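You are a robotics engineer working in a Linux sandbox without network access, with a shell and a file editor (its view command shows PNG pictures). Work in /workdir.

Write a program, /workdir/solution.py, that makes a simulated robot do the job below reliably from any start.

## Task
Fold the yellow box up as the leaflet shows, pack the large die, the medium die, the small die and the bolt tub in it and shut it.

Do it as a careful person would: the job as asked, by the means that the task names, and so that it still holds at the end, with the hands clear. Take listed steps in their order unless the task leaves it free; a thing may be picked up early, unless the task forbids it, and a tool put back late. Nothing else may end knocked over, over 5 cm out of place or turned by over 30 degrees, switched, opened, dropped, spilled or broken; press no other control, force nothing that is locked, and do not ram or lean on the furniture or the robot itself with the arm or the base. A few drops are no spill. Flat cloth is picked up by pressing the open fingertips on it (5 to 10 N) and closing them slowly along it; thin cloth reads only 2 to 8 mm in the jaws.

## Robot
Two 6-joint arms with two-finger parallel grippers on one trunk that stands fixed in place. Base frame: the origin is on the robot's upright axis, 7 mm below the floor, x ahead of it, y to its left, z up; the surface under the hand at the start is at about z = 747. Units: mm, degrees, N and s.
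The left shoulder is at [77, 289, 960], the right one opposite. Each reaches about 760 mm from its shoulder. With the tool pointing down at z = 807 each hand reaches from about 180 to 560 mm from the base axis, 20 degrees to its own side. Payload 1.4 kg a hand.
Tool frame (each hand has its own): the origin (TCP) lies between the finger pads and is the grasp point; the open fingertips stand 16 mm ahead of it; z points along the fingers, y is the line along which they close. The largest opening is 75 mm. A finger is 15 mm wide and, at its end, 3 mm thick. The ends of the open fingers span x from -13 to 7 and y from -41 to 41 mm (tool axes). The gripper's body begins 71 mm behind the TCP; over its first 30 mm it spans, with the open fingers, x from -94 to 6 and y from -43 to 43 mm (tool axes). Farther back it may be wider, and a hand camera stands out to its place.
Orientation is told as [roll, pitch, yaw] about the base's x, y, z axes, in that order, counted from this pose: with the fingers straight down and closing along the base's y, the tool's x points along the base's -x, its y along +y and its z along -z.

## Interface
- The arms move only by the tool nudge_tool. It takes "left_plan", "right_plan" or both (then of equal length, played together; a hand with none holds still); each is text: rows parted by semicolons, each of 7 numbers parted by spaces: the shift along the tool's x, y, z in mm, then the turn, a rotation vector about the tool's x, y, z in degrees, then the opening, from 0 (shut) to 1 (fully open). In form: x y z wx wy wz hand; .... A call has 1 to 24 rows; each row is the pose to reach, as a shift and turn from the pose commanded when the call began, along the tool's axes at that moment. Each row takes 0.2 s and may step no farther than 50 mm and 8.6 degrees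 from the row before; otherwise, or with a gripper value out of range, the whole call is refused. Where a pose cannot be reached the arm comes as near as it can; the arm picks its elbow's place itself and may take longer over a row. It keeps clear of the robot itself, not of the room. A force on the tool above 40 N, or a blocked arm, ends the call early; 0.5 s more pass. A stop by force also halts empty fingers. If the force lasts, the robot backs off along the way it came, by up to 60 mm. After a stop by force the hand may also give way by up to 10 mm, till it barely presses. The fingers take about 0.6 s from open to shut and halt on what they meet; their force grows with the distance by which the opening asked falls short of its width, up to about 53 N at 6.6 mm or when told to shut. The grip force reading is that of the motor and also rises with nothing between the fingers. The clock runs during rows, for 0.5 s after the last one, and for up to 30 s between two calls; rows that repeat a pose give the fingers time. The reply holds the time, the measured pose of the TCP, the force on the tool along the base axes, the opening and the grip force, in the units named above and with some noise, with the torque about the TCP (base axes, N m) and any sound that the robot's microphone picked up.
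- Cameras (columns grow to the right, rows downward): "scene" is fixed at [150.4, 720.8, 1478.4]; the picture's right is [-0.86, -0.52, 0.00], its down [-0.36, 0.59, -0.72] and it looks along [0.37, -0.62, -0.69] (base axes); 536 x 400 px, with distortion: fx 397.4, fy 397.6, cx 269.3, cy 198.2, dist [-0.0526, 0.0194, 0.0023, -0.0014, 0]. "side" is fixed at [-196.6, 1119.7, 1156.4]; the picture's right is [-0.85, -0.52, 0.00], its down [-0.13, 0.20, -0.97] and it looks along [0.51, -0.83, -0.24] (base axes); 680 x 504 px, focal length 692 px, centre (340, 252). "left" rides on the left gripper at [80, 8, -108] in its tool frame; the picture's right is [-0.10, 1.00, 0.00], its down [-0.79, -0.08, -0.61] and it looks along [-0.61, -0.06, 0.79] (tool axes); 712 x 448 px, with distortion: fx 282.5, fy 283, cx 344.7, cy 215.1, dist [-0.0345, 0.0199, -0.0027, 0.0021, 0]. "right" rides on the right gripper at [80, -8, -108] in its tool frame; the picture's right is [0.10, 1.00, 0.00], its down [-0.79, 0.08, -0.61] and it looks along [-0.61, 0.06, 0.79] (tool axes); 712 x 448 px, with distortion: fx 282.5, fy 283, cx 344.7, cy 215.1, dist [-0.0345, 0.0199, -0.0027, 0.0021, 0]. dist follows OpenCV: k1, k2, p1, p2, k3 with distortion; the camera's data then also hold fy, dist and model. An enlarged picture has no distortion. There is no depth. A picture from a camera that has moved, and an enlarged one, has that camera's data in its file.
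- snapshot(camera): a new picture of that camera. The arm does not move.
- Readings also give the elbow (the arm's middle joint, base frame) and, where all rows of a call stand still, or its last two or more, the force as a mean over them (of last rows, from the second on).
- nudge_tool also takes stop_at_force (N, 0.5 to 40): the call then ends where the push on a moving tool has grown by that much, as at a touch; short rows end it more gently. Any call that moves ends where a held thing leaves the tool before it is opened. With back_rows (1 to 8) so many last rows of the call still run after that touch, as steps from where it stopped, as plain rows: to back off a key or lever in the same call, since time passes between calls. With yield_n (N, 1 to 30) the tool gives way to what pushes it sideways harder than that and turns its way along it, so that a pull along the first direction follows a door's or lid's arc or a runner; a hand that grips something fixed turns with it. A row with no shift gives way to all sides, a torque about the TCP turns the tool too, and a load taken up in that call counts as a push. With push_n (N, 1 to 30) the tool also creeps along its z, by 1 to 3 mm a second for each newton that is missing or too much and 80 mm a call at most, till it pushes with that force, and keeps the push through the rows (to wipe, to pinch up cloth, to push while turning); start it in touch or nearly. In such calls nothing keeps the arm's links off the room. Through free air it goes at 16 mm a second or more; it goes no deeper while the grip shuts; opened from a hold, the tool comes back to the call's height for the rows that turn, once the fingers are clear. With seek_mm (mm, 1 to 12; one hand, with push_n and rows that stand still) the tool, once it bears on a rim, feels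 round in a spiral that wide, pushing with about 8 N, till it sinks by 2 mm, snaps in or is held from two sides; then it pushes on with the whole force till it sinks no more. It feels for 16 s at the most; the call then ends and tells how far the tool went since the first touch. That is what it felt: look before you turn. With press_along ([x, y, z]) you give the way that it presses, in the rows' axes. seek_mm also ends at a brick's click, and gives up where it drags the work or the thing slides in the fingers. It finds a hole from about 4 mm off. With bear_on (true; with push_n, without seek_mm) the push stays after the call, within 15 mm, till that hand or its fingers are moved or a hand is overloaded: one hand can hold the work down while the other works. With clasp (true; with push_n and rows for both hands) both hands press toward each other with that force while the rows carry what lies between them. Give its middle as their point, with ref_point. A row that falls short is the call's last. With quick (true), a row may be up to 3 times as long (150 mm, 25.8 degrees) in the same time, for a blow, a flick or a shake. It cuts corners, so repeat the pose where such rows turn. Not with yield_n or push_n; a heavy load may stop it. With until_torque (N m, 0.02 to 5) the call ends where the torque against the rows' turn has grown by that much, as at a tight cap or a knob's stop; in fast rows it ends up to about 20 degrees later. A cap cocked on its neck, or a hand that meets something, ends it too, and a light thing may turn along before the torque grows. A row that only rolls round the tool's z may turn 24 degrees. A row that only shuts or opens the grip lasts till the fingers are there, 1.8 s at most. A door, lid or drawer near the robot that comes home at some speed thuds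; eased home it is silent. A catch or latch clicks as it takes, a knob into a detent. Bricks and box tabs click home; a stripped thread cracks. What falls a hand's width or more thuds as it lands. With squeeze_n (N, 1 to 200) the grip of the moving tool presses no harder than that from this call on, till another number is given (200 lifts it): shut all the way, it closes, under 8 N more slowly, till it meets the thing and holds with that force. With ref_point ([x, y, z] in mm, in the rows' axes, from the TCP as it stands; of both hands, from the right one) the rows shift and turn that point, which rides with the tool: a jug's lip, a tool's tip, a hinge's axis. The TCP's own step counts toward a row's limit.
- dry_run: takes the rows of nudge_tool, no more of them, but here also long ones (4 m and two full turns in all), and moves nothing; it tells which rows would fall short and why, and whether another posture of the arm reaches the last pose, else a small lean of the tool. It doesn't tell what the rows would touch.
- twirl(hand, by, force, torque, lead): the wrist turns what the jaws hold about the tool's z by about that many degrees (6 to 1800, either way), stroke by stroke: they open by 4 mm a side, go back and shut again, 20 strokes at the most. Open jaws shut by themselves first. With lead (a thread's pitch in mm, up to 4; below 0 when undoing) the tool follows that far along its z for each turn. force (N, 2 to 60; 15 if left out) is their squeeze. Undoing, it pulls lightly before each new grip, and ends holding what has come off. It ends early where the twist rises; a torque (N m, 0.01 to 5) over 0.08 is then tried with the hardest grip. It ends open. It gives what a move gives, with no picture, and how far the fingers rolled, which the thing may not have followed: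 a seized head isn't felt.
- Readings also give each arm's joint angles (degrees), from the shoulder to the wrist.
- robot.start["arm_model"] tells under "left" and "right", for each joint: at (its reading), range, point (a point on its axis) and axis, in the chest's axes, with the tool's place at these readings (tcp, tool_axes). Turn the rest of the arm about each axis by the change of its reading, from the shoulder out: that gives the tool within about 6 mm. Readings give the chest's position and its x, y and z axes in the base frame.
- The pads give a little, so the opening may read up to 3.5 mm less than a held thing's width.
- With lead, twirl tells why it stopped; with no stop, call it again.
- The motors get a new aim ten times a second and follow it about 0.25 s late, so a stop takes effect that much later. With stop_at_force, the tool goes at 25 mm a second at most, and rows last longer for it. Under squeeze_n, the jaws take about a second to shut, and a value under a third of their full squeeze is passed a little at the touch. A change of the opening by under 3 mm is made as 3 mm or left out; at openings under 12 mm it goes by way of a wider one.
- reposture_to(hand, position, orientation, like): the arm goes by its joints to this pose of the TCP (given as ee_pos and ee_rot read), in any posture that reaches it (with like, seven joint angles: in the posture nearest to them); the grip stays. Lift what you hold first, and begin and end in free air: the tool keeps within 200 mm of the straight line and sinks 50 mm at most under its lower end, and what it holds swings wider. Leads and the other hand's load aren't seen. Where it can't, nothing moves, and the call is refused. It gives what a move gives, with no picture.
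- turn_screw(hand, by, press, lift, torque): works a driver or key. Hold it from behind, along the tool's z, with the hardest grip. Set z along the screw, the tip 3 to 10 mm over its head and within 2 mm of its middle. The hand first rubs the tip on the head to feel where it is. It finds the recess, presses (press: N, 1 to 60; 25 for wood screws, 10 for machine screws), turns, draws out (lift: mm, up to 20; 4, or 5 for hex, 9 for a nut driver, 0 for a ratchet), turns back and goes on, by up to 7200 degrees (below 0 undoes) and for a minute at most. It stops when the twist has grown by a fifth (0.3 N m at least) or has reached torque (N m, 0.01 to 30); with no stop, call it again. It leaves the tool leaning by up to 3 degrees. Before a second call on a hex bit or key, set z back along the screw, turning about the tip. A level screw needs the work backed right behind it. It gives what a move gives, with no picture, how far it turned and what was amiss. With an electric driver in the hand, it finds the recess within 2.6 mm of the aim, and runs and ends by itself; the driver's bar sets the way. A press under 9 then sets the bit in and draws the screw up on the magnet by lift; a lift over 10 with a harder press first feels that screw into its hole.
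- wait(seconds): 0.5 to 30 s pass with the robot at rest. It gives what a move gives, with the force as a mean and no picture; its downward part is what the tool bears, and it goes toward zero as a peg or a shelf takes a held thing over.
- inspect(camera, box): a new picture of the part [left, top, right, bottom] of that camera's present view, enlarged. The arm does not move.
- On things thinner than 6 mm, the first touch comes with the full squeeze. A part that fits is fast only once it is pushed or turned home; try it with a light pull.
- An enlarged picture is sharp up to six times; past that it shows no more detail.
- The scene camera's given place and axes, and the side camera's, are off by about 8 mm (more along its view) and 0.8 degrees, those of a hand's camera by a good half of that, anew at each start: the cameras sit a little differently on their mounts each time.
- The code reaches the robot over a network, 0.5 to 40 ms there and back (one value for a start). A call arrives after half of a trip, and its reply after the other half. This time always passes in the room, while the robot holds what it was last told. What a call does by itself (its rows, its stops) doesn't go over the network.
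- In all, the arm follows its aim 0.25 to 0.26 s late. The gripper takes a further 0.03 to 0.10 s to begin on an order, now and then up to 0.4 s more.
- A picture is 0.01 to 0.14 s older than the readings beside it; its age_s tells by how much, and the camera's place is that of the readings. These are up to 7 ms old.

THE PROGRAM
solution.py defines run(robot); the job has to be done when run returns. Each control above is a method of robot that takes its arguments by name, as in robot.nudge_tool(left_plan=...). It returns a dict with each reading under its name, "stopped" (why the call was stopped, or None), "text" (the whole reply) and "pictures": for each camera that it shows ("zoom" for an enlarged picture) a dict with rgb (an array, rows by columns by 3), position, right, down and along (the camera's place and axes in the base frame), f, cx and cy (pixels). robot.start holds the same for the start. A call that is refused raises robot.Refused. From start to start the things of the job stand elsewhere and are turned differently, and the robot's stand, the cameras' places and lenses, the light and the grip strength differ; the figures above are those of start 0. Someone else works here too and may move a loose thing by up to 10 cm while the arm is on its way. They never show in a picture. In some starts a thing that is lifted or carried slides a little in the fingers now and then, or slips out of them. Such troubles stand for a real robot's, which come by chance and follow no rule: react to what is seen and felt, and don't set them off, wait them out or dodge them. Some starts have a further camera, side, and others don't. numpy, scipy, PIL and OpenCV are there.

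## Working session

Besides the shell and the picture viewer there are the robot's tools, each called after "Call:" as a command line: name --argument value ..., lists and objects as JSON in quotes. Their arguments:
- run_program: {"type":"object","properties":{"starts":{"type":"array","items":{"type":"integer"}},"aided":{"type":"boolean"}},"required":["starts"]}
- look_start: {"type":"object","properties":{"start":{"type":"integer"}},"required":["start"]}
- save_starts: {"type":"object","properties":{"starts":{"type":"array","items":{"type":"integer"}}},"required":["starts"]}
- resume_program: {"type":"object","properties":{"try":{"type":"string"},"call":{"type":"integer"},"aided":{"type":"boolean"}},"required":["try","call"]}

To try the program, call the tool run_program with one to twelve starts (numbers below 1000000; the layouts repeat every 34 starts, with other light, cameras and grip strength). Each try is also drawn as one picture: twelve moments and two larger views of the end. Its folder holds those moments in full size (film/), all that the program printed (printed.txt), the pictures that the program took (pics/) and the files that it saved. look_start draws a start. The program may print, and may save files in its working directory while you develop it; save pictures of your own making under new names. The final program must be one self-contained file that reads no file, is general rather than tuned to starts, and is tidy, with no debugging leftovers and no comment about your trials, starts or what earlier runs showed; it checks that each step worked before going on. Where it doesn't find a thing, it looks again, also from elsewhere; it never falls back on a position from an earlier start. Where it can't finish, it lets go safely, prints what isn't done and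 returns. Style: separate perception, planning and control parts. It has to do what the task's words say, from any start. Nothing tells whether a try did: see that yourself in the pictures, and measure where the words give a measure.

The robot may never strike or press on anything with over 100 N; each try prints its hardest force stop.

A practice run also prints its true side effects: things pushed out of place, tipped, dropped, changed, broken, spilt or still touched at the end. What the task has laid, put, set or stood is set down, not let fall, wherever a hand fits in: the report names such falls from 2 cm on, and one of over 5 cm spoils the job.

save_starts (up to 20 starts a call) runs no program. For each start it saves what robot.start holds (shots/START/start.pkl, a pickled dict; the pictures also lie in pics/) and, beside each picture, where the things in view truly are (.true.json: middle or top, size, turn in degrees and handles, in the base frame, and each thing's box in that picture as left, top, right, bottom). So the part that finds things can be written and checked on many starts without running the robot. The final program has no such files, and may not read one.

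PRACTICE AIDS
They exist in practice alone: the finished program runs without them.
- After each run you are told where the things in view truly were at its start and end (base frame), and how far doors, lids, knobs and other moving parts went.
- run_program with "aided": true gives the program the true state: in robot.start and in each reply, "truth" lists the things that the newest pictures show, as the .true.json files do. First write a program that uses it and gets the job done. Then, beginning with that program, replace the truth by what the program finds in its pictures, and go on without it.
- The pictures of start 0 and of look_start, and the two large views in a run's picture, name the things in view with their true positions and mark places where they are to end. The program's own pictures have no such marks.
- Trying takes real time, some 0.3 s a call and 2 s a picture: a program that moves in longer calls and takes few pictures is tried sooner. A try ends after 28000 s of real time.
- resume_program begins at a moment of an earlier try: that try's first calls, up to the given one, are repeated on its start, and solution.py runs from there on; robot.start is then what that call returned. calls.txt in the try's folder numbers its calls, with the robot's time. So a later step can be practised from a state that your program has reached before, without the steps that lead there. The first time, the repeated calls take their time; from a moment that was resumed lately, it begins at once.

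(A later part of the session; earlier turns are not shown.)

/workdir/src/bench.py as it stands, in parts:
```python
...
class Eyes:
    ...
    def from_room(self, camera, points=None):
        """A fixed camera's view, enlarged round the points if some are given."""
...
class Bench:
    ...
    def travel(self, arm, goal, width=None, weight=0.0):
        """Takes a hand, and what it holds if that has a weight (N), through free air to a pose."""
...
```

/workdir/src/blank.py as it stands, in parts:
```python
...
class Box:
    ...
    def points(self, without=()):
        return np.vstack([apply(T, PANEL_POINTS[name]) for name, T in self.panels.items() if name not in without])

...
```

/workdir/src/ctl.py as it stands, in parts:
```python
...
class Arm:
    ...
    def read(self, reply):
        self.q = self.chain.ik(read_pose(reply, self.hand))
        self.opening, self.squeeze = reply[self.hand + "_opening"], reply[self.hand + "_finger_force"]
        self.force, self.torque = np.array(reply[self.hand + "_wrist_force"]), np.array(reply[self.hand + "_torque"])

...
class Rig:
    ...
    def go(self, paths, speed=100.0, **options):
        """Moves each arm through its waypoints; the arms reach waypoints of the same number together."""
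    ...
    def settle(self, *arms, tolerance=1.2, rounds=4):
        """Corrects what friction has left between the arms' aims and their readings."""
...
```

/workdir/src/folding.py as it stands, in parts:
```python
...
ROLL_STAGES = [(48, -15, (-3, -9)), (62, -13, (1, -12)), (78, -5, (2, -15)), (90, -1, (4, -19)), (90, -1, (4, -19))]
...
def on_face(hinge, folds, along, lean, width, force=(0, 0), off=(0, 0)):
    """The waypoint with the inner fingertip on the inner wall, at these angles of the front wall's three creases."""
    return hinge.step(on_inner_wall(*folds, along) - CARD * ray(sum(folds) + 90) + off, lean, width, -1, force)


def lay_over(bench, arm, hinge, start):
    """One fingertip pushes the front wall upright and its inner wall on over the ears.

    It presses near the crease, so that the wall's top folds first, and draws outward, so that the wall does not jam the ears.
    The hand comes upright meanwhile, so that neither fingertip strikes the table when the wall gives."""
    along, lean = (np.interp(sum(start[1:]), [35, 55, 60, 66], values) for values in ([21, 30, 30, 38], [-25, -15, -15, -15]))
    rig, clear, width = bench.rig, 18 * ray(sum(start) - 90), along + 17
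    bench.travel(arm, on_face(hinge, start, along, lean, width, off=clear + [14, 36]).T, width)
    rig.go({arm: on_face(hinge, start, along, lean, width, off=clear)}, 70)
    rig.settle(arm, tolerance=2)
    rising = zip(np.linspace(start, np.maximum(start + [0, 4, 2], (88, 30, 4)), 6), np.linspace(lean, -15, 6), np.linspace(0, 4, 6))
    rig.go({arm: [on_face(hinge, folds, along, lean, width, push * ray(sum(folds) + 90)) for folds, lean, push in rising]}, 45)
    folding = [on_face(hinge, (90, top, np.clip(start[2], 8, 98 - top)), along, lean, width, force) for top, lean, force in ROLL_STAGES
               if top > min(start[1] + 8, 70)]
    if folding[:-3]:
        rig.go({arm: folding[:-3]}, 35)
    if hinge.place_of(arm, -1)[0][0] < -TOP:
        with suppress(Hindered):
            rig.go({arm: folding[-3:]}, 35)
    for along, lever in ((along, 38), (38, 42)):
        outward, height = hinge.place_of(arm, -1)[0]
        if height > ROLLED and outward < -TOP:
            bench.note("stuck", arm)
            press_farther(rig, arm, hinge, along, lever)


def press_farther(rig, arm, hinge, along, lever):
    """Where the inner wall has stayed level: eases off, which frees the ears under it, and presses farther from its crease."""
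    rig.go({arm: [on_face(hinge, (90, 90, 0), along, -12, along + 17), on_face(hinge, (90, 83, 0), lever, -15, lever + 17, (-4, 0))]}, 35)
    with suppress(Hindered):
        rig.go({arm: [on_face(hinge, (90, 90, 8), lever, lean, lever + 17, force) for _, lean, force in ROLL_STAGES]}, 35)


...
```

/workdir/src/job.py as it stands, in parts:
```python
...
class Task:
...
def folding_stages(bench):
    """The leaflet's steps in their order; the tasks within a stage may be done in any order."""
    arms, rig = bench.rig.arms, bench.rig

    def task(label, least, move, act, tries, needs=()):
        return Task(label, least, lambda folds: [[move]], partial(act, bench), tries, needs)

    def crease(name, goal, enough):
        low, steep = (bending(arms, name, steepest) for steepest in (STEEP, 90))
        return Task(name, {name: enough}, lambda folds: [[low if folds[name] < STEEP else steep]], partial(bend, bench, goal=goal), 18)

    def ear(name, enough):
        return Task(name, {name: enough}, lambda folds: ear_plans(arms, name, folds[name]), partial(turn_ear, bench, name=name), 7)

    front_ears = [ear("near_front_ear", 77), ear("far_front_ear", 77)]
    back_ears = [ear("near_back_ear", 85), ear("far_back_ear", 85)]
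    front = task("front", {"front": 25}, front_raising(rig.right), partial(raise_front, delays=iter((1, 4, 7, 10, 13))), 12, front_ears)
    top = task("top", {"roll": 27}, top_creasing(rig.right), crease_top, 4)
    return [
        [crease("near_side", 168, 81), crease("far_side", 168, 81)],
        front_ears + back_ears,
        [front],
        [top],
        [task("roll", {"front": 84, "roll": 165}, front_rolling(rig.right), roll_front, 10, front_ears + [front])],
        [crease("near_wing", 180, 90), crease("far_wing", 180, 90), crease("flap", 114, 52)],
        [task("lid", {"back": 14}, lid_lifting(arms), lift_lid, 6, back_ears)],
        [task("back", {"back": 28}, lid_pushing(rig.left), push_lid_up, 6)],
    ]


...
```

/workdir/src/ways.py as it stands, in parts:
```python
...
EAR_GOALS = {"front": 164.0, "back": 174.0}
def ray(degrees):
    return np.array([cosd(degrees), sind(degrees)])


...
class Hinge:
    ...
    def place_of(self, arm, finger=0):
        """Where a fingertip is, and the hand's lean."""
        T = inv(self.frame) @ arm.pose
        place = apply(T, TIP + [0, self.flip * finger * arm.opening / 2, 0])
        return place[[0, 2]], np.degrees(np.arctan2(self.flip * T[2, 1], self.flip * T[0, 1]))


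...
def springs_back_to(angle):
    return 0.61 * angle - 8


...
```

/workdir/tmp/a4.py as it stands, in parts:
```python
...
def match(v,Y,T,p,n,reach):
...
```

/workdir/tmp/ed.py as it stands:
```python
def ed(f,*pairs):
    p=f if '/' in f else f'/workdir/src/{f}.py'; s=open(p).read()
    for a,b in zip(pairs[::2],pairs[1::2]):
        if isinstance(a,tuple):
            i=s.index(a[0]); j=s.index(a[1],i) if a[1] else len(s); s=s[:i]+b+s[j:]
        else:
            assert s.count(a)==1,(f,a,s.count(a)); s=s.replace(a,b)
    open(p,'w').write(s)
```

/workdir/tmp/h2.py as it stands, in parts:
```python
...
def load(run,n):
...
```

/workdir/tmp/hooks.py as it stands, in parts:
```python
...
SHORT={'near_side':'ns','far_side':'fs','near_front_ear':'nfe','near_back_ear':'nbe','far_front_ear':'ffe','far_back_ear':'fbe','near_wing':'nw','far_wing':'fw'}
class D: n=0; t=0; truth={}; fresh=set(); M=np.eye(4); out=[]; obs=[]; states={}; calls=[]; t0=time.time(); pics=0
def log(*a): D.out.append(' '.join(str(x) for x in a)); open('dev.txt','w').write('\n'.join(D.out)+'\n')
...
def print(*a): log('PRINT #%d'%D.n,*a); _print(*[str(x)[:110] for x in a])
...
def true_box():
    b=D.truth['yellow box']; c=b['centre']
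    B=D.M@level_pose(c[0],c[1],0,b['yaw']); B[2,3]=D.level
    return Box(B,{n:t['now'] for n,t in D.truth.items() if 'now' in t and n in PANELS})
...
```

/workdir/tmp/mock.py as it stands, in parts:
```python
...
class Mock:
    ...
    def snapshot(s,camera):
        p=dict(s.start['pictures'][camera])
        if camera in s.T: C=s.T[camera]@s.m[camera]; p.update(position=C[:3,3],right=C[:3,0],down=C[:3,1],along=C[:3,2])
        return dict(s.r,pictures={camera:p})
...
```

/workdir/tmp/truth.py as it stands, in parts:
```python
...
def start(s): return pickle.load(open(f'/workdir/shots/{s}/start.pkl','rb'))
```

```bash
cd /workdir; cat tmp/hooks.py | cut -c1-260; cat tmp/mk.py | cut -c1-220; for r in 514 500 507 511 513; do grep -m1 " roll r" runs/154_start$r/dev.txt; done; sed -n '/^class Hinge/,/^def /p' src/ways.py
```

```text
# ---------------- dev hooks
from copy import deepcopy
import pickle,time,base64,zlib,traceback
np.set_printoptions(precision=1,suppress=True,linewidth=200)
TN={'left side':'near_side','right side':'far_side','left front ear':'near_front_ear','left back ear':'near_back_ear','right front ear':'far_front_ear','right back ear':'far_back_ear','front wall':'front','wall top':'top','inner wall':'inner','back wall':'back
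SHORT={'near_side':'ns','far_side':'fs','near_front_ear':'nfe','near_back_ear':'nbe','far_front_ear':'ffe','far_back_ear':'fbe','near_wing':'nw','far_wing':'fw'}
class D: n=0; t=0; truth={}; fresh=set(); M=np.eye(4); out=[]; obs=[]; states={}; calls=[]; t0=time.time(); pics=0
def log(*a): D.out.append(' '.join(str(x) for x in a)); open('dev.txt','w').write('\n'.join(D.out)+'\n')
_print=print
def print(*a): log('PRINT #%d'%D.n,*a); _print(*[str(x)[:110] for x in a])
class Rec:
    def __init__(s,robot): s.r=robot; s.start=robot.start; s.Refused=robot.Refused; s.take(robot.start)
    def take(s,r):
        for t in r.get('truth',[]): n=t['name'].replace('yellow box ',''); n=TN.get(n,n); D.truth[n]=t; D.fresh.add(n)
        D.t=r.get('t',D.t)
    def __getattr__(s,n):
        f=getattr(s.r,n)
        def g(**k):
            D.n+=1; r=f(**k)
            if r.get('pictures'):
                s.take(r)
                for p in r['pictures'].values(): p['number']=D.pics; D.pics+=1
            D.t=r.get('t',D.t); D.calls.append((D.n,n,{k:v for k,v in r.items() if k not in('pictures','text')}))
            if r.get('heard') or r.get('stopped'): log('   [%d]'%D.n,r.get('heard') or '',(r.get('stopped') or '')[:70])
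            return r
        return g
_vi=View.__init__
def _vinit(s,p,*a): _vi(s,p,*a); s.number=p.get('number')
View.__init__=_vinit
def vdata(v): return dict(number=v.number,pose=v.pose.copy(),spread=v.spread,hidden=zlib.compress(v.hidden.tobytes()))
def true_box():
    b=D.truth['yellow box']; c=b['centre']
    B=D.M@level_pose(c[0],c[1],0,b['yaw']); B[2,3]=D.level
    return Box(B,{n:t['now'] for n,t in D.truth.items() if 'now' in t and n in PANELS})
def wrap(owner,name):
    def deco(f):
        old=getattr(owner,name) if owner else globals()[name]
        new=lambda *a,**k:f(old,*a,**k)
        setattr(owner,name,new) if owner else globals().__setitem__(name,new)
    return deco
def fs(F,names): return ' '.join('%s=%.0f'%(SHORT.get(n,n),F[n]) for n in names)
@wrap(None,'track_box')
def _(old,box,views,loose):
    rec=dict(n=D.n,pose=box.pose,folds=box.folds,loose=loose,views=[vdata(v) for v in views]); D.obs.append(rec)
    b=old(box,views,loose); s='  see#%d (%.0f,%.0f,%.0f) %s agree %.2f/%d'%(D.n,*b.pose[:2,3],yaw_of(b.pose),fs(b.folds,['roll' if n=='top' else n for n in loose]),*agreement(b,views))
    if gap(b.pose,box.pose)[0]>4 or gap(b.pose,box.pose)[1]>2: s+=' moved %.0f/%.0f'%gap(b.pose,box.pose)
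    if D.truth:
        t=true_box(); rec.update(true_pose=t.pose,true_folds=t.folds,fresh=set(D.fresh))
        bad=[n for n in NAMES[1:] if n in D.fresh and abs(t.folds[m:='roll' if n in('top','inner') else n]-b.folds[m])>4]
        if bad: s+=' TRUE '+fs(t.folds,bad)+' SEEN '+fs(b.folds,bad)
        if CHEAT: b=b.folded({n:t.folds[n] for n in bad})
        if 'yellow box' in D.fresh and (gap(t.pose,b.pose)[0]>3.5 or gap(t.pose,b.pose)[1]>1.5):
            s+=' POSE OFF %.1f/%.1f'%gap(t.pose,b.pose)
            if CHEAT: b=b.moved(t.pose)
        if D.truth['yellow box'].get('tilt'): s+=' tilt %s'%D.truth['yellow box']['tilt']
    log(s); return b
@wrap(None,'review_folds')
def _(old,box,views,settled):
    D.obs[-1]['review']=True; b=old(box,views,settled); c=[n for n in NAMES if abs(b.folds[n]-box.folds[n])>4]
    log('  examined#%d'%D.n,fs(b.folds,[n for n in NAMES if abs(b.folds[n])>3]),*(['WAS',fs(box.folds,c)] if c else [])); return box if CHEAT else b
@wrap(Bench,'examine')
def _(old,self,*a,**k): D.fresh.clear(); return old(self,*a,**k)
@wrap(Rig,'settle')
def _(old,self,*arms,**k):
    a=arms[0]; E=[]; dist=lambda:E.append(round(float(gap(a.pose@pose(p=TIP),a.aim@pose(p=TIP))[0]),1)); dist(); send=self.send
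    self.send=lambda *x,**y:(send(*x,**y),dist())
    try: old(self,*arms,**k)
    finally:
        del self.send
        if max(E[1:]+[0])>5.5: log('   settle#%d'%D.n,a.hand[0],E)
@wrap(Bench,'glance')
def _(old,self,*a,**k): D.fresh.clear(); return old(self,*a,**k)
def _note(self,tag,arm):
    s='   %s#%d tip %s dev %s op %.1f'%(tag,D.n,tip_of(inv(self.box.pose)@arm.pose),tip_of(inv(self.box.pose)@arm.pose)-tip_of(inv(self.box.pose)@arm.aim),arm.opening)
    if D.truth and NOTES:
        D.fresh.clear(); self.eyes.from_room(list(self.eyes.corrections)[-1],self.box.points()); F=true_box().folds
        s+=' '+fs(F,[n for n in NAMES if n in D.fresh and abs(F[n]-self.box.folds[n])>2 and not('ear' in n and abs(F[n]-90)<2)])
    log(s)
Bench.note=_note
@wrap(None,'calibrate_arms')
def _(old,*a): r=old(*a); D.res=r[1]; return r
@wrap(None,'calibrate_mount')
def _(old,arm,v): r=old(arm,v); log('mount',arm.hand,r,arm.mount[:3,3]-arm.stated_mount[:3,3]); return r
def checkpoint(b):
    room=(D.room,[dict(place=i.place) for i in b.room.items])
    D.states[D.n]=zlib.compress(pickle.dumps(dict(arms=[dict(a.__dict__,chain=None) for a in b.rig.arms],room=room,box=(b.box.pose,b.box.folds),rests=b.rests,corr=b.eyes.corrections,gains=b.eyes.gains,M=D.M,truth=D.truth,start=D.start,n=D.n,left=D.left)))
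@wrap(Room,'__init__')
def _(old,r,*a): D.room=a; old(r,*a)
@wrap(None,'map_room')
def _(old,views,box):
    D.obs.append(dict(survey=[vdata(v) for v in views],pose=box.pose,truth=deepcopy(D.truth))); D.level=box.pose[2,3]
    if D.truth: D.M=np.eye(4); D.M=box.pose@inv(true_box().pose)
    return old(views,box)
def ierr(i,p): return '%.0f'%np.linalg.norm(apply(D.M,D.truth[i.name]['centre'])[:2]-p[:2])+('T%s'%D.truth[i.name]['tilt'] if D.truth[i.name].get('tilt',0)>5 else '') if i.name in D.truth else '(%.0f,%.0f)'%tuple(p[:2])
@wrap(None,'find_items')
def _(old,items,places,views,box):
    D.finding=True; r=old(items,places,views,box); D.finding=False
    D.obs.append(dict(n=D.n,items=[i.name for i in items],views=[vdata(v) for v in views],pose=box.pose,folds=box.folds,truth=deepcopy(D.truth)))
    log('   find#%d'%D.n,len(views),[i.name[0]+ierr(i,p) for i,p in r.items()]); return r
@wrap(None,'pinpoint')
def _(old,i,near,views,box):
    r=old(i,near,views,box)
    if not getattr(D,'finding',0):
        D.obs.append(dict(n=D.n,items=[i.name],near=near,views=[vdata(v) for v in views],pose=box.pose,folds=box.folds,truth=deepcopy(D.truth)))
        log('   spot#%d %s shift %s like %.2f err'%(D.n,i.name,(r[0]-near)[:2],r[1]),ierr(i,r[0]))
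    return r
@wrap(None,'sight')
def _(old,i,view,box):
    D.finding=True; r=old(i,view,box); D.finding=False
    D.obs.append(dict(n=D.n,items=[i.name],near=i.place,views=[vdata(view)],pose=box.pose,folds=box.folds,truth=deepcopy(D.truth)))
    log('   spot#%d %s shift %s like %.2f err'%(D.n,i.name,r[0]-i.place,r[1]),ierr(i,r[0])); return r
@wrap(None,'transfer')
def _(old,b,i,w): log('   move#%d %s %s (%.0f,%.0f)>(%.0f,%.0f) tilt %d cost %.0f'%(D.n,i.name[0],w.arm.hand[0].upper(),*i.place[:2],*w.place[:2],np.degrees(np.arccos(min(1,-w.keys[0][2,2])))+.5,w.cost)); return old(b,i,w)
@wrap(Bench,'survey')
def _(old,b):
    if STATE:
        for a,d in zip(b.rig.arms,STATE['arms']): d.pop('chain'); a.__dict__.update(d)
        r=STATE['room']
        if isinstance(r,dict): r=((r['level'],r['inset']>0,r['fixtures']),[dict(place=np.r_[d['place'],r['level']]) for d in r['items']])
        b.room=Room(*r[0]); b.room.items=[Item(n) for n in ITEM_PROFILES]
        for i,d in zip(b.room.items,r[1]): i.place=d['place']
        b.box=Box(*STATE['box']); b.rests=STATE['rests']; b.eyes.corrections=STATE['corr']; b.eyes.gains=STATE.get('gains',b.eyes.gains); D.M=STATE['M']; D.level=b.room.level
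        b.glance(); return
    old(b)
    log('survey #%d t=%.0f wall %.0f'%(D.n,D.t,time.time()-D.t0),len(D.res),'rms',np.sqrt(((D.res*[1.5,1.5,1.5,.35,.35,.35])**2).mean(0)),list(b.eyes.corrections),b.box.pose[:3,3],'%.0f'%yaw_of(b.box.pose))
@wrap(None,'fold_next')
def _(old,b,stage,later):
    if STATE and STATE.get('left',99)<len(later): return True
    D.left=len(later); checkpoint(b)
    if any(t.label==STOP for t in stage): raise SystemError('dev stop')
    return old(b,stage,later)
for _n in('pack_next','shut_next'):
    @wrap(None,_n)
    def _(old,b,_n=_n):
        if STATE and STATE.get('left',99)==-2 and _n[0]=='p': return True
        D.left=-1-(_n[0]=='s'); checkpoint(b); log('#%d t=%.0f %s -'%(D.n,D.t,_n[:4]))
        if STOP==_n[:4]: raise SystemError('dev stop')
        return old(b)
@wrap(None,'perform')
def _(old,b,task,way,pin):
    h=getattr(way,'hinge',None)
    log('#%d t=%.0f/%.0f %s %s'%(D.n,D.t,time.time()-D.t0,task.label,way.arm.hand[0]),(h.along,h.flip,h.slant) if h else (way.flip,way.lead,way.goal),'' if pin is None else 'pin %s tilt %.0f'%(tip_of(pin.keys[0])[:2],np.degrees(np.arccos(min(1,-pin.keys[0][2,2
    return old(b,task,way,pin)
@wrap(None,'relocate')
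def _(old,b,way,T): log('#%d t=%.0f %s %s to (%.0f,%.0f,%.0f)'%(D.n,D.t,'carry',way.arm.hand[0],*T[:2,3],yaw_of(T))); return old(b,way,T)
@wrap(None,'run')
def _(old,robot):
    global STATE
    R=Rec(robot); STATE=BLOB and pickle.loads(zlib.decompress(base64.b64decode(BLOB[min(BLOB,key=lambda k:abs(k[0]-robot.start['t']) if 't' in robot.start else min(abs(x-sum(p['position'])) for x in k[1] for p in robot.start['pictures'].values()))] if len(BLOB
    if STATE:
        if BUMP and STATE['left']>=5: STATE['left']+=BUMP
        R.start=deepcopy(STATE['start']); D.n=STATE['n']; D.truth=STATE['truth'] if CHEAT else {}
        for p in R.start['pictures'].values(): p['rgb']=np.zeros(p['rgb'],np.uint8)
    if not STATE and int(abs(sum(R.start['pictures']['scene']['position']))*10)%2: R.start=dict(R.start,pictures={c:p for c,p in R.start['pictures'].items() if c!='side'})
    D.start=dict(R.start,pictures={c:dict(p,rgb=p['rgb'].shape) for c,p in R.start['pictures'].items()})
    try: old(R)
    except SystemError: pass
    except Exception: log(traceback.format_exc()[-900:]); _print('CRASH',traceback.format_exc()[-300:])
    finally:
        log('END #%d t=%.0f wall %.0f'%(D.n,D.t,time.time()-D.t0)); pickle.dump(dict(obs=D.obs,states=D.states,calls=D.calls,M=D.M),open('dev.pkl','wb'))
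"""mk.py [final] [run=NNN call=N] [STOP=label CHEAT=0 NOTES=0] [extra=file]: builds solution.py from src (+ dev hooks)."""
import sys,pickle,base64,glob,os
os.chdir('/workdir'); o=dict(a.split('=') for a in sys.argv[1:] if '=' in a)
s='\n\n'.join(open(f'src/{p}.py').read() for p in open('src/ORDER').read().split())
if 'final' in sys.argv: s=''.join(l for l in s.splitlines(True) if 'bench.note(' not in l)
else:
    blob=None
    if 'at' in o:
        blob={}
        for x in o['at'].split(','):
            r,n=x.split(':'); d=pickle.load(open(f'runs/{r}/dev.pkl','rb'))
            import zlib; P=pickle.loads(zlib.decompress(d['states'][int(n)]))['start']['pictures']
            blob[([c[2]['t'] for c in d['calls'] if c[0]<=int(n) and 't' in c[2]]+[0])[-1 if int(n)<d['calls'][0][0] else -2],tuple(float(sum(p['position'])) for p in P.values())]=base64.b64encode(d['states'][int(n)])
    s+='\n\nBLOB=%r\nSTOP=%r\nCHEAT=%s\nNOTES=%s\nBUMP=%s\n'%(blob,o.get('STOP'),o.get('CHEAT',0),o.get('NOTES',1),o.get('BUMP',0))+open('tmp/hooks.py').read()
    if 'extra' in o: s+=open('tmp/'+o['extra']).read()
compile(s,'s','exec'); open('solution.py','w').write(s); print(len(s.splitlines()),'lines')
#446 t=998/1051 roll r (20, -1, 0) pin [ 0. 42.] tilt 20
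#392 t=728/829 roll r (0, -1, 10) pin [ 0. 42.] tilt 20
#506 t=998/1105 roll r (0, -1, 0) pin [ 0. 42.] tilt 20
#428 t=953/1002 roll r (-20, 1, 20) pin [ 0. 15.] tilt 20
#387 t=792/873 roll r (0, -1, 0) pin [ 0. 42.] tilt 20
class Hinge:
    """The plane across a crease, with places as (outward, up) from the crease, and a hand whose jaws close in it."""

    def __init__(self, name, along, flip, slant, box=Box(np.eye(4))):
        parent, point, axis, _ = PANELS[name]
        axis = np.array([*axis, 0.0])
        axes = np.array([np.cross([0, 0, 1], axis), -axis, [0, 0, 1]]).T
        self.frame = box.panels[parent] @ pose(axes, [*point, CARD / 2] + np.abs(axis) * along)
        self.name, self.along, self.flip, self.slant = name, along, flip, slant

    def on(self, box):
        return Hinge(self.name, self.along, self.flip, self.slant, box)

    def hand(self, place, lean, outward=0.0):
        """The tool pose that leans inward so much and has the point so far outward of its fingertips' middle at a place."""
        closing = np.array([cosd(lean), 0, sind(lean)])
        y, z = self.flip * closing, rot(closing, self.slant) @ [closing[2], 0, -closing[0]]
        tips = np.array([place[0], 0, place[1] + 6 * abs(sind(self.slant))]) - outward * closing
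        return self.frame @ poses_of(np.array([np.cross(y, z), y, z]).T, tips)

    def step(self, place, lean, width, finger=0, force=(0, 0), bearing=None, jaws=None, speed=None):
        """A waypoint with the inner (-1) or outer (1) fingertip at a place; that one, or the bearing one, exerts a force."""
        at = TIP + [0, self.flip * (finger if bearing is None else bearing) * width / 2, 0]
        return Step(self.hand(place, lean, finger * width / 2), width if jaws is None else jaws,
                    self.frame[:3, :3] @ [force[0], 0, force[1]], speed, at)

    def point(self, outward):
        return apply(self.frame, (outward, 0, 0))

    def place_of(self, arm, finger=0):
        """Where a fingertip is, and the hand's lean."""
        T = inv(self.frame) @ arm.pose
        place = apply(T, TIP + [0, self.flip * finger * arm.opening / 2, 0])
        return place[[0, 2]], np.degrees(np.arctan2(self.flip * T[2, 1], self.flip * T[0, 1]))


def hinges(name, alongs, slants):
```

```bash
cd /workdir; cat > tmp/x.py <<'E'

def tn(bench,tag,arm,hinge):
    D.fresh.clear(); [bench.eyes.from_room(c,bench.box.points()) for c in list(bench.eyes.corrections)[:1]]; bench.rig.robot.snapshot(camera='left'); F=true_box().folds
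    p,l=hinge.place_of(arm,-1)
    log('  X',tag,'tip',p,'lean %.0f op %.0f'%(l,arm.opening),' '.join('%s=%.0f%s'%(SHORT.get(n,n),F[n],'' if n in D.fresh else '?') for n in('front','top','inner','near_side','far_side','near_front_ear','far_front_ear')))
def approach(bench, arm, hinge, start):
    along, lean = (np.interp(sum(start[1:]), [35, 55, 60, 66], values) for values in ([21, 30, 30, 38], [-25, -15, -15, -15]))
    rig, clear, width = bench.rig, 18 * ray(sum(start) - 90), along + 17
    bench.travel(arm, on_face(hinge, start, along, lean, width, off=clear + [14, 36]).T, width)
    rig.go({arm: on_face(hinge, start, along, lean, width, off=clear)}, 70)
    rig.settle(arm, tolerance=2)
    tn(bench,'start',arm,hinge)
    rising = zip(np.linspace(start, np.maximum(start + [0, 4, 2], (88, 30, 4)), 6), np.linspace(lean, -15, 6), np.linspace(0, 4, 6))
    rig.go({arm: [on_face(hinge, folds, along, lean, width, push * ray(sum(folds) + 90)) for folds, lean, push in rising]}, 45)
    tn(bench,'risen',arm,hinge)
    return along,width
def lay_over(bench, arm, hinge, start):
    rig=bench.rig; along,width=approach(bench,arm,hinge,start)
    for top,lean,force in XS:
        rig.go({arm:on_face(hinge, (90, top, np.clip(start[2], 8, 98 - top)), along, lean, width, force)},35)
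        tn(bench,(top,lean,force),arm,hinge)
        if hinge.place_of(arm,-1)[0][1]<25: break
    raise SystemError
XS=[(48, -15, (-3, -9)), (62, -13, (1, -12)), (78, -5, (2, -15)), (90, -1, (4, -19)), (90, -1, (0, -17)), (90, -1, (-4, -17)), (90, -1, (-8, -17))]
E
python tmp/mk.py at=154_start514:446,154_start500:392 extra=x.py NOTES=0
```

```text
2801 lines
```

Call:
resume_program --try "154_start514" --call 446 --aided true

```text
start 514: the program ran to its end; ended at 1126 s after 76 calls; force stops 0; side effects: die box is still touched; die box inner is still touched; picture: runs/155_start514/film.png
truly, at the start (base frame, mm): yellow box middle [429.0, 81.0, 745.0], turned 18.0 degrees; large die middle [612.0, -105.0, 760.0], turned 111.0 degrees; yellow box inside top [428.0, 82.0, 747.0], turned 18.0 degrees; medium die middle [350.0, -98.0, 759.0], turned 103.0 degrees; small die middle [351.0, -180.0, 758.0], turned -103.0 degrees; bolt tub middle [507.0, -184.0, 759.0], turned -66.0 degrees; yellow box left side middle [324.0, 46.0, 745.0], turned to -0.0 degrees (shut 90.0, open 0.0); yellow box left back ear middle [294.0, 137.0, 745.0], turned to 0.0 degrees (shut 90.0, open 0.0); yellow box left front ear middle [354.0, -46.0, 745.0], turned to -0.0 degrees (shut 90.0, open 0.0); yellow box left lid wing middle [275.0, 230.0, 745.0], turned to 0.0 degrees (shut 90.0, open 0.0); yellow box back wall middle [399.0, 172.0, 745.0], turned to -0.0 degrees (shut 90.0, open 0.0); yellow box front wall middle [459.0, -10.0, 745.0], turned to -0.0 degrees (shut 90.0, open 0.0); yellow box inner wall middle [476.0, -62.0, 745.0], turned to -0.0 degrees (shut 90.0, open 0.0); yellow box wall top middle [467.0, -36.0, 745.0], turned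 to -0.0 degrees (shut 90.0, open 0.0); yellow box lid middle [371.0, 258.0, 745.0], turned to 0.0 degrees (shut 90.0, open 0.0); yellow box right side middle [534.0, 115.0, 745.0], turned to 0.0 degrees (shut 90.0, open 0.0)
truly, at the end (base frame, mm): yellow box middle [379.0, 150.0, 745.0], turned -1.0 degrees; large die middle [612.0, -105.0, 760.0], turned 111.0 degrees; yellow box inside top [379.0, 152.0, 747.0], turned -1.0 degrees; medium die middle [310.0, -20.0, 759.0], turned 103.0 degrees; small die middle [351.0, -180.0, 758.0], turned -103.0 degrees; bolt tub middle [507.0, -184.0, 759.0], turned -66.0 degrees; yellow box wall top middle [378.0, 82.0, 793.0], turned to 90.1 degrees (shut 90.0, open 0.0); yellow box inner wall middle [379.0, 109.0, 788.0], turned to 12.2 degrees (shut 90.0, open 0.0); yellow box front wall middle [378.0, 79.0, 770.0], turned to 89.8 degrees (shut 90.0, open 0.0); yellow box back wall middle [380.0, 246.0, 745.0], turned to 0.0 degrees (shut 90.0, open 0.0); yellow box left back ear middle [321.0, 218.0, 769.0], turned to 91.3 degrees (shut 90.0, open 0.0); yellow box right back ear middle [438.0, 217.0, 769.0], turned to 91.6 degrees (shut 90.0, open 0.0); yellow box left front ear middle [321.0, 90.0, 769.0], turned to 104.0 degrees (shut 90.0, open 0.0); yellow box right front ear middle [436.0, 89.0, 769.0], turned to 104.2 degrees (shut 90.0, open 0.0); yellow box left side middle [293.0, 151.0, 770.0], turned to 91.6 degrees (shut 90.0, open 0.0); yellow box right side middle [465.0, 150.0, 770.0], turned to 91.6 degrees (shut 90.0, open 0.0)
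truly, parts that move: yellow box left side turns from 90 (shut) to 0 (open) degrees: -0 at the start, -0 to 146 on the way, 91.6 at the end; yellow box left back ear turns from 90 (shut) to 0 (open) degrees: 0 at the start, -21.2 to 164.9 on the way, 91.3 at the end; yellow box left front ear turns from 90 (shut) to 0 (open) degrees: -0 at the start, -21.1 to 163.1 on the way, 104 at the end; yellow box left lid wing turns from 90 (shut) to 0 (open) degrees: 0 at the start, 0 to 0.1 on the way, 0.1 at the end; yellow box back wall turns from 90 (shut) to 0 (open) degrees: -0 at the start, -1.5 to 1.6 on the way, 0 at the end; yellow box front wall turns from 90 (shut) to 0 (open) degrees: -0 at the start, -6.2 to 89.9 on the way, 89.8 at the end; yellow box inner wall turns from 90 (shut) to 0 (open) degrees: -0 at the start, -2.2 to 12.2 on the way, 12.2 at the end; yellow box wall top turns from 90 (shut) to 0 (open) degrees: -0 at the start, -0.3 to 90.7 on the way, 90.1 at the end
```

```bash
cd /workdir; cat $(ls -td runs/*/ | head -1)dev.txt | cut -c1-200
```

```text
  see#447 (310,180,-19)  agree 0.97/362
   find#451 1 ['l0']
   find#453 2 ['l2']
   find#455 3 ['l2', 'm3']
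   find#457 4 ['l2', 's3', 'm3', 'b15']
#457 t=1022 carry l to (385,160,0)
  see#464 (385,158,0)  agree 0.93/494
#464 t=1039/803 front r (0, -1, 10) pin [ 0. 15.] tilt 20
  see#468 (386,158,0)  agree 0.93/304
  see#476 (386,157,0) front=30 roll=74 agree 0.91/407 TRUE top=39 inner=1 SEEN top=72 inner=2
  see#484 (386,157,0) front=32 roll=40 agree 0.95/1045
  examined#484 front=32 top=39 ns=77 nfe=86 nbe=90 fs=77 ffe=89 fbe=90
#484 t=1084/846 roll r (0, -1, 10) pin [ 0. 42.] tilt 20
  see#490 (386,157,0)  agree 0.93/263
  X start tip [71.3 45.8] lean -22 op 39 front=32 top=39 inner=1 ns=77 fs=77 nfe=85 ffe=89
  X risen tip [-15.5  67.7] lean -15 op 39 front=85 top=55 inner=4 ns=77 fs=77 nfe=95 ffe=95
  X (48, -15, (-3, -9)) tip [-20.1  59.4] lean -14 op 39 front=86 top=69 inner=7 ns=81 fs=81 nfe=102 ffe=102
  X (62, -13, (1, -12)) tip [-23.4  47. ] lean -13 op 40 front=90 top=88 inner=10 ns=90 fs=90 nfe=106 ffe=107
  X (78, -5, (2, -15)) tip [-23.   45.2] lean -4 op 39 front=90 top=91 inner=10 ns=92 fs=92 nfe=105 ffe=105
  X (90, -1, (4, -19)) tip [-21.9  44.3] lean -1 op 39 front=90 top=90 inner=11 ns=92 fs=92 nfe=105 ffe=105
  X (90, -1, (0, -17)) tip [-24.6  44.7] lean -0 op 39 front=90 top=90 inner=12 ns=92 fs=92 nfe=104 ffe=104
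  X (90, -1, (-4, -17)) tip [-25.6  45.1] lean -0 op 39 front=90 top=90 inner=12 ns=92 fs=92 nfe=104 ffe=104
  X (90, -1, (-8, -17)) tip [-27.8  45.6] lean -0 op 39 front=90 top=90 inner=12 ns=92 fs=92 nfe=104 ffe=104
END #522 t=1126 wall 890
```

```bash
cd /workdir; cat > tmp/q.py <<'E'
import glob,re,pickle,sys
rows=[]
for d in sorted(glob.glob('runs/1[345]*_start*')):
    if int(d[5:8])<137: continue
    try: L=open(d+'/dev.txt').read().splitlines()
    except: continue
    k=[i for i,l in enumerate(L) if re.match(r'#\d+ t=\S+ roll r',l)]
    if not k or not any('survey' in l for l in L): continue
    n=int(L[k[0]][1:].split()[0]); r=[l for l in L[k[0]:] if 'stuck#' in l or 'rolling#' in l]
    if not r: continue
    z=float(re.findall(r'-?\d+\.\d*',r[0].split('tip')[1])[2])
    o=[o for o in pickle.load(open(d+'/dev.pkl','rb'))['obs'] if 'true_folds' in o and o['n']<=n+8]
    if not o: continue
    F=o[-1]['true_folds']; rows.append((z,d[5:],*[round(F[x]) for x in('near_side','far_side','near_front_ear','far_front_ear','front','top','inner')]))
for r in sorted(rows): print(*r)
E
python tmp/q.py; sed -n '/^def ear_grip/,/^def front_raising/p' src/ways.py; grep -n -A3 "^def springs_back_to" src/*.py
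```

```text
0.3 144_start94 79 81 86 88 34 35 6
2.6 144_start89 82 78 86 79 23 35 1
7.4 154_start503 78 78 86 78 24 33 8
8.8 154_start519 80 80 86 88 35 35 5
9.5 147_start98 80 82 86 84 30 28 1
9.8 148_start109 77 79 85 83 21 28 11
10.7 144_start93 82 79 86 86 28 30 1
11.0 154_start516 80 81 86 89 37 42 1
12.2 148_start108 79 80 87 89 37 28 2
13.2 151_start112 79 79 85 86 33 25 1
15.7 151_start518 82 82 86 83 28 32 1
16.6 151_start509 76 81 86 85 32 26 2
17.5 148_start110 82 80 86 83 29 30 1
18.6 154_start518 81 81 86 84 28 30 1
19.9 148_start104 79 82 87 85 30 30 1
22.7 154_start512 80 81 87 85 34 36 1
27.6 154_start513 82 78 86 80 32 25 1
31.8 147_start96 78 80 86 87 24 38 4
33.6 147_start120 82 78 86 83 33 35 1
33.9 147_start113 82 77 86 83 24 38 1
34.5 147_start99 80 79 86 85 22 38 1
35.4 147_start105 81 79 86 89 24 37 1
36.2 144_start90 76 81 86 88 24 39 3
36.2 144_start95 74 78 86 80 23 36 6
36.9 144_start83 76 79 85 80 23 39 5
36.9 144_start92 82 75 86 80 28 32 1
37.8 147_start97 79 74 85 86 23 36 1
38.4 144_start91 74 80 86 82 25 37 4
38.4 147_start101 73 82 86 88 22 37 1
38.6 144_start79 79 77 85 85 33 32 1
40.1 147_start103 77 79 86 83 22 37 6
41.2 147_start100 77 80 86 88 25 43 4
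41.5 144_start81 78 83 87 87 32 26 1
42.6 148_start106 78 81 86 88 20 37 1
43.2 151_start102 78 76 85 76 21 38 1
43.7 154_start507 76 81 87 88 36 36 1
44.0 151_start515 76 80 85 87 33 25 2
44.0 154_start500 81 75 87 81 28 30 1
45.0 151_start510 76 80 85 89 24 35 4
45.4 148_start111 74 81 86 85 30 30 1
45.5 148_start147 76 79 86 81 39 43 0
45.5 154_start511 78 81 85 81 27 34 1
46.4 154_start514 77 80 85 89 22 39 1
46.5 151_start507 79 81 87 89 24 37 2
47.2 148_start107 78 80 86 87 23 40 1
49.4 151_start17 73 76 85 88 24 39 1
def ear_grip(name, side, angle, heading, flip):
    """The tool pose in the box frame with the jaws round an ear from above; they may be turned farther than the ear."""
    wall = PANELS[name][0]
    across, along = np.sign(PANELS[wall][1][0]), np.sign(PANELS[name][1][1])
    x, z = np.array([0, flip * along, 0]), np.array([-across, 0, 0])
    ear, jaws = panel_poses({wall: side, name: angle})[name], panel_poses({wall: 89, name: max(angle, heading)})[name]
    return poses_of(jaws[:3, :3] @ np.array([x, np.cross(z, x), z]).T, apply(ear, (across * 114.5, along * 109, CARD / 2)),
                    TIP - [3, 0, 0])


@cache
def ear_turning(arms, name, start, goal):
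    ways = []
    for flip, lead in product((1, -1), (0, 24, 48)):
        first = ear_grip(name, 76, start, start + lead, flip)
        keys = [above(first, 45), first] + [ear_grip(name, 89, angle, 0, flip) for angle in np.arange(goal, start + lead, -24)]
        ways += [Way(arm, keys, 20, (lead / 40) ** 2, flip=flip, lead=lead, goal=goal) for arm in arms]
    return Move(ways, pins_at([(x, y, 0) for x in (-55, 0, 55) for y in (-152, 0, 160, 225)]))


def ear_plans(arms, name, start):
    """An ear is turned in one go, or in two with a new grip between them."""
    start, last = 8 * round(start / 8), EAR_GOALS[name.split("_")[1]]
    return [[ear_turning(arms, name, start, last)]] + [
        [ear_turning(arms, name, start, goal), ear_turning(arms, name, springs_back_to(goal), last)]
        for goal in (102, 126, 150) if springs_back_to(goal) > start + 12]


FRONT_PINS = pins_at([(x, y, cost) for x in (-45, 0, 45) for y, cost in ((15, 0), (42, 0.4), (100, 6))] + [(0, 58, 1.2)])


def front_raising(arm):
src/ways.py:99:def springs_back_to(angle):
src/ways.py-100-    return 0.61 * angle - 8
src/ways.py-101-
src/ways.py-102-
```

```bash
cd /workdir; grep -n "EAR_GOALS =" src/*.py; cat > tmp/e.py <<'E'
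exec(open('tmp/ed.py').read())
import re
s=open('src/ways.py').read(); s=re.sub(r'(EAR_GOALS = \{"front": )[\d.]+',r'\g<1>135',s); s=s.replace("if springs_back_to(goal) > start + 12]","if springs_back_to(goal) > start + 12 and goal < last]"); open('src/ways.py','w').write(s)
ed('job','[ear("near_front_ear", 77), ear("far_front_ear", 77)]','[ear("near_front_ear", 63), ear("far_front_ear", 63)]')
ed('folding','''        rig.go({arm: [on_face(hinge, (90, 90, 8), lever, lean, lever + 17, force) for _, lean, force in ROLL_STAGES]}, 35)''',
'''        rig.go({arm: [on_face(hinge, (90, 90, 8), lever, lean, lever + 17, force) for _, lean, force in ROLL_STAGES[:3]]}, 35)''',
'((along, 38), (38, 42))','((along, 34), (34, 38))')
E
python tmp/e.py; grep -n "EAR_GOALS =" src/*.py; python tmp/mk.py STOP=near_wing NOTES=1
```

```text
src/ways.py:6:EAR_GOALS = {"front": 164.0, "back": 174.0}
src/ways.py:6:EAR_GOALS = {"front": 135, "back": 174.0}
2777 lines
```

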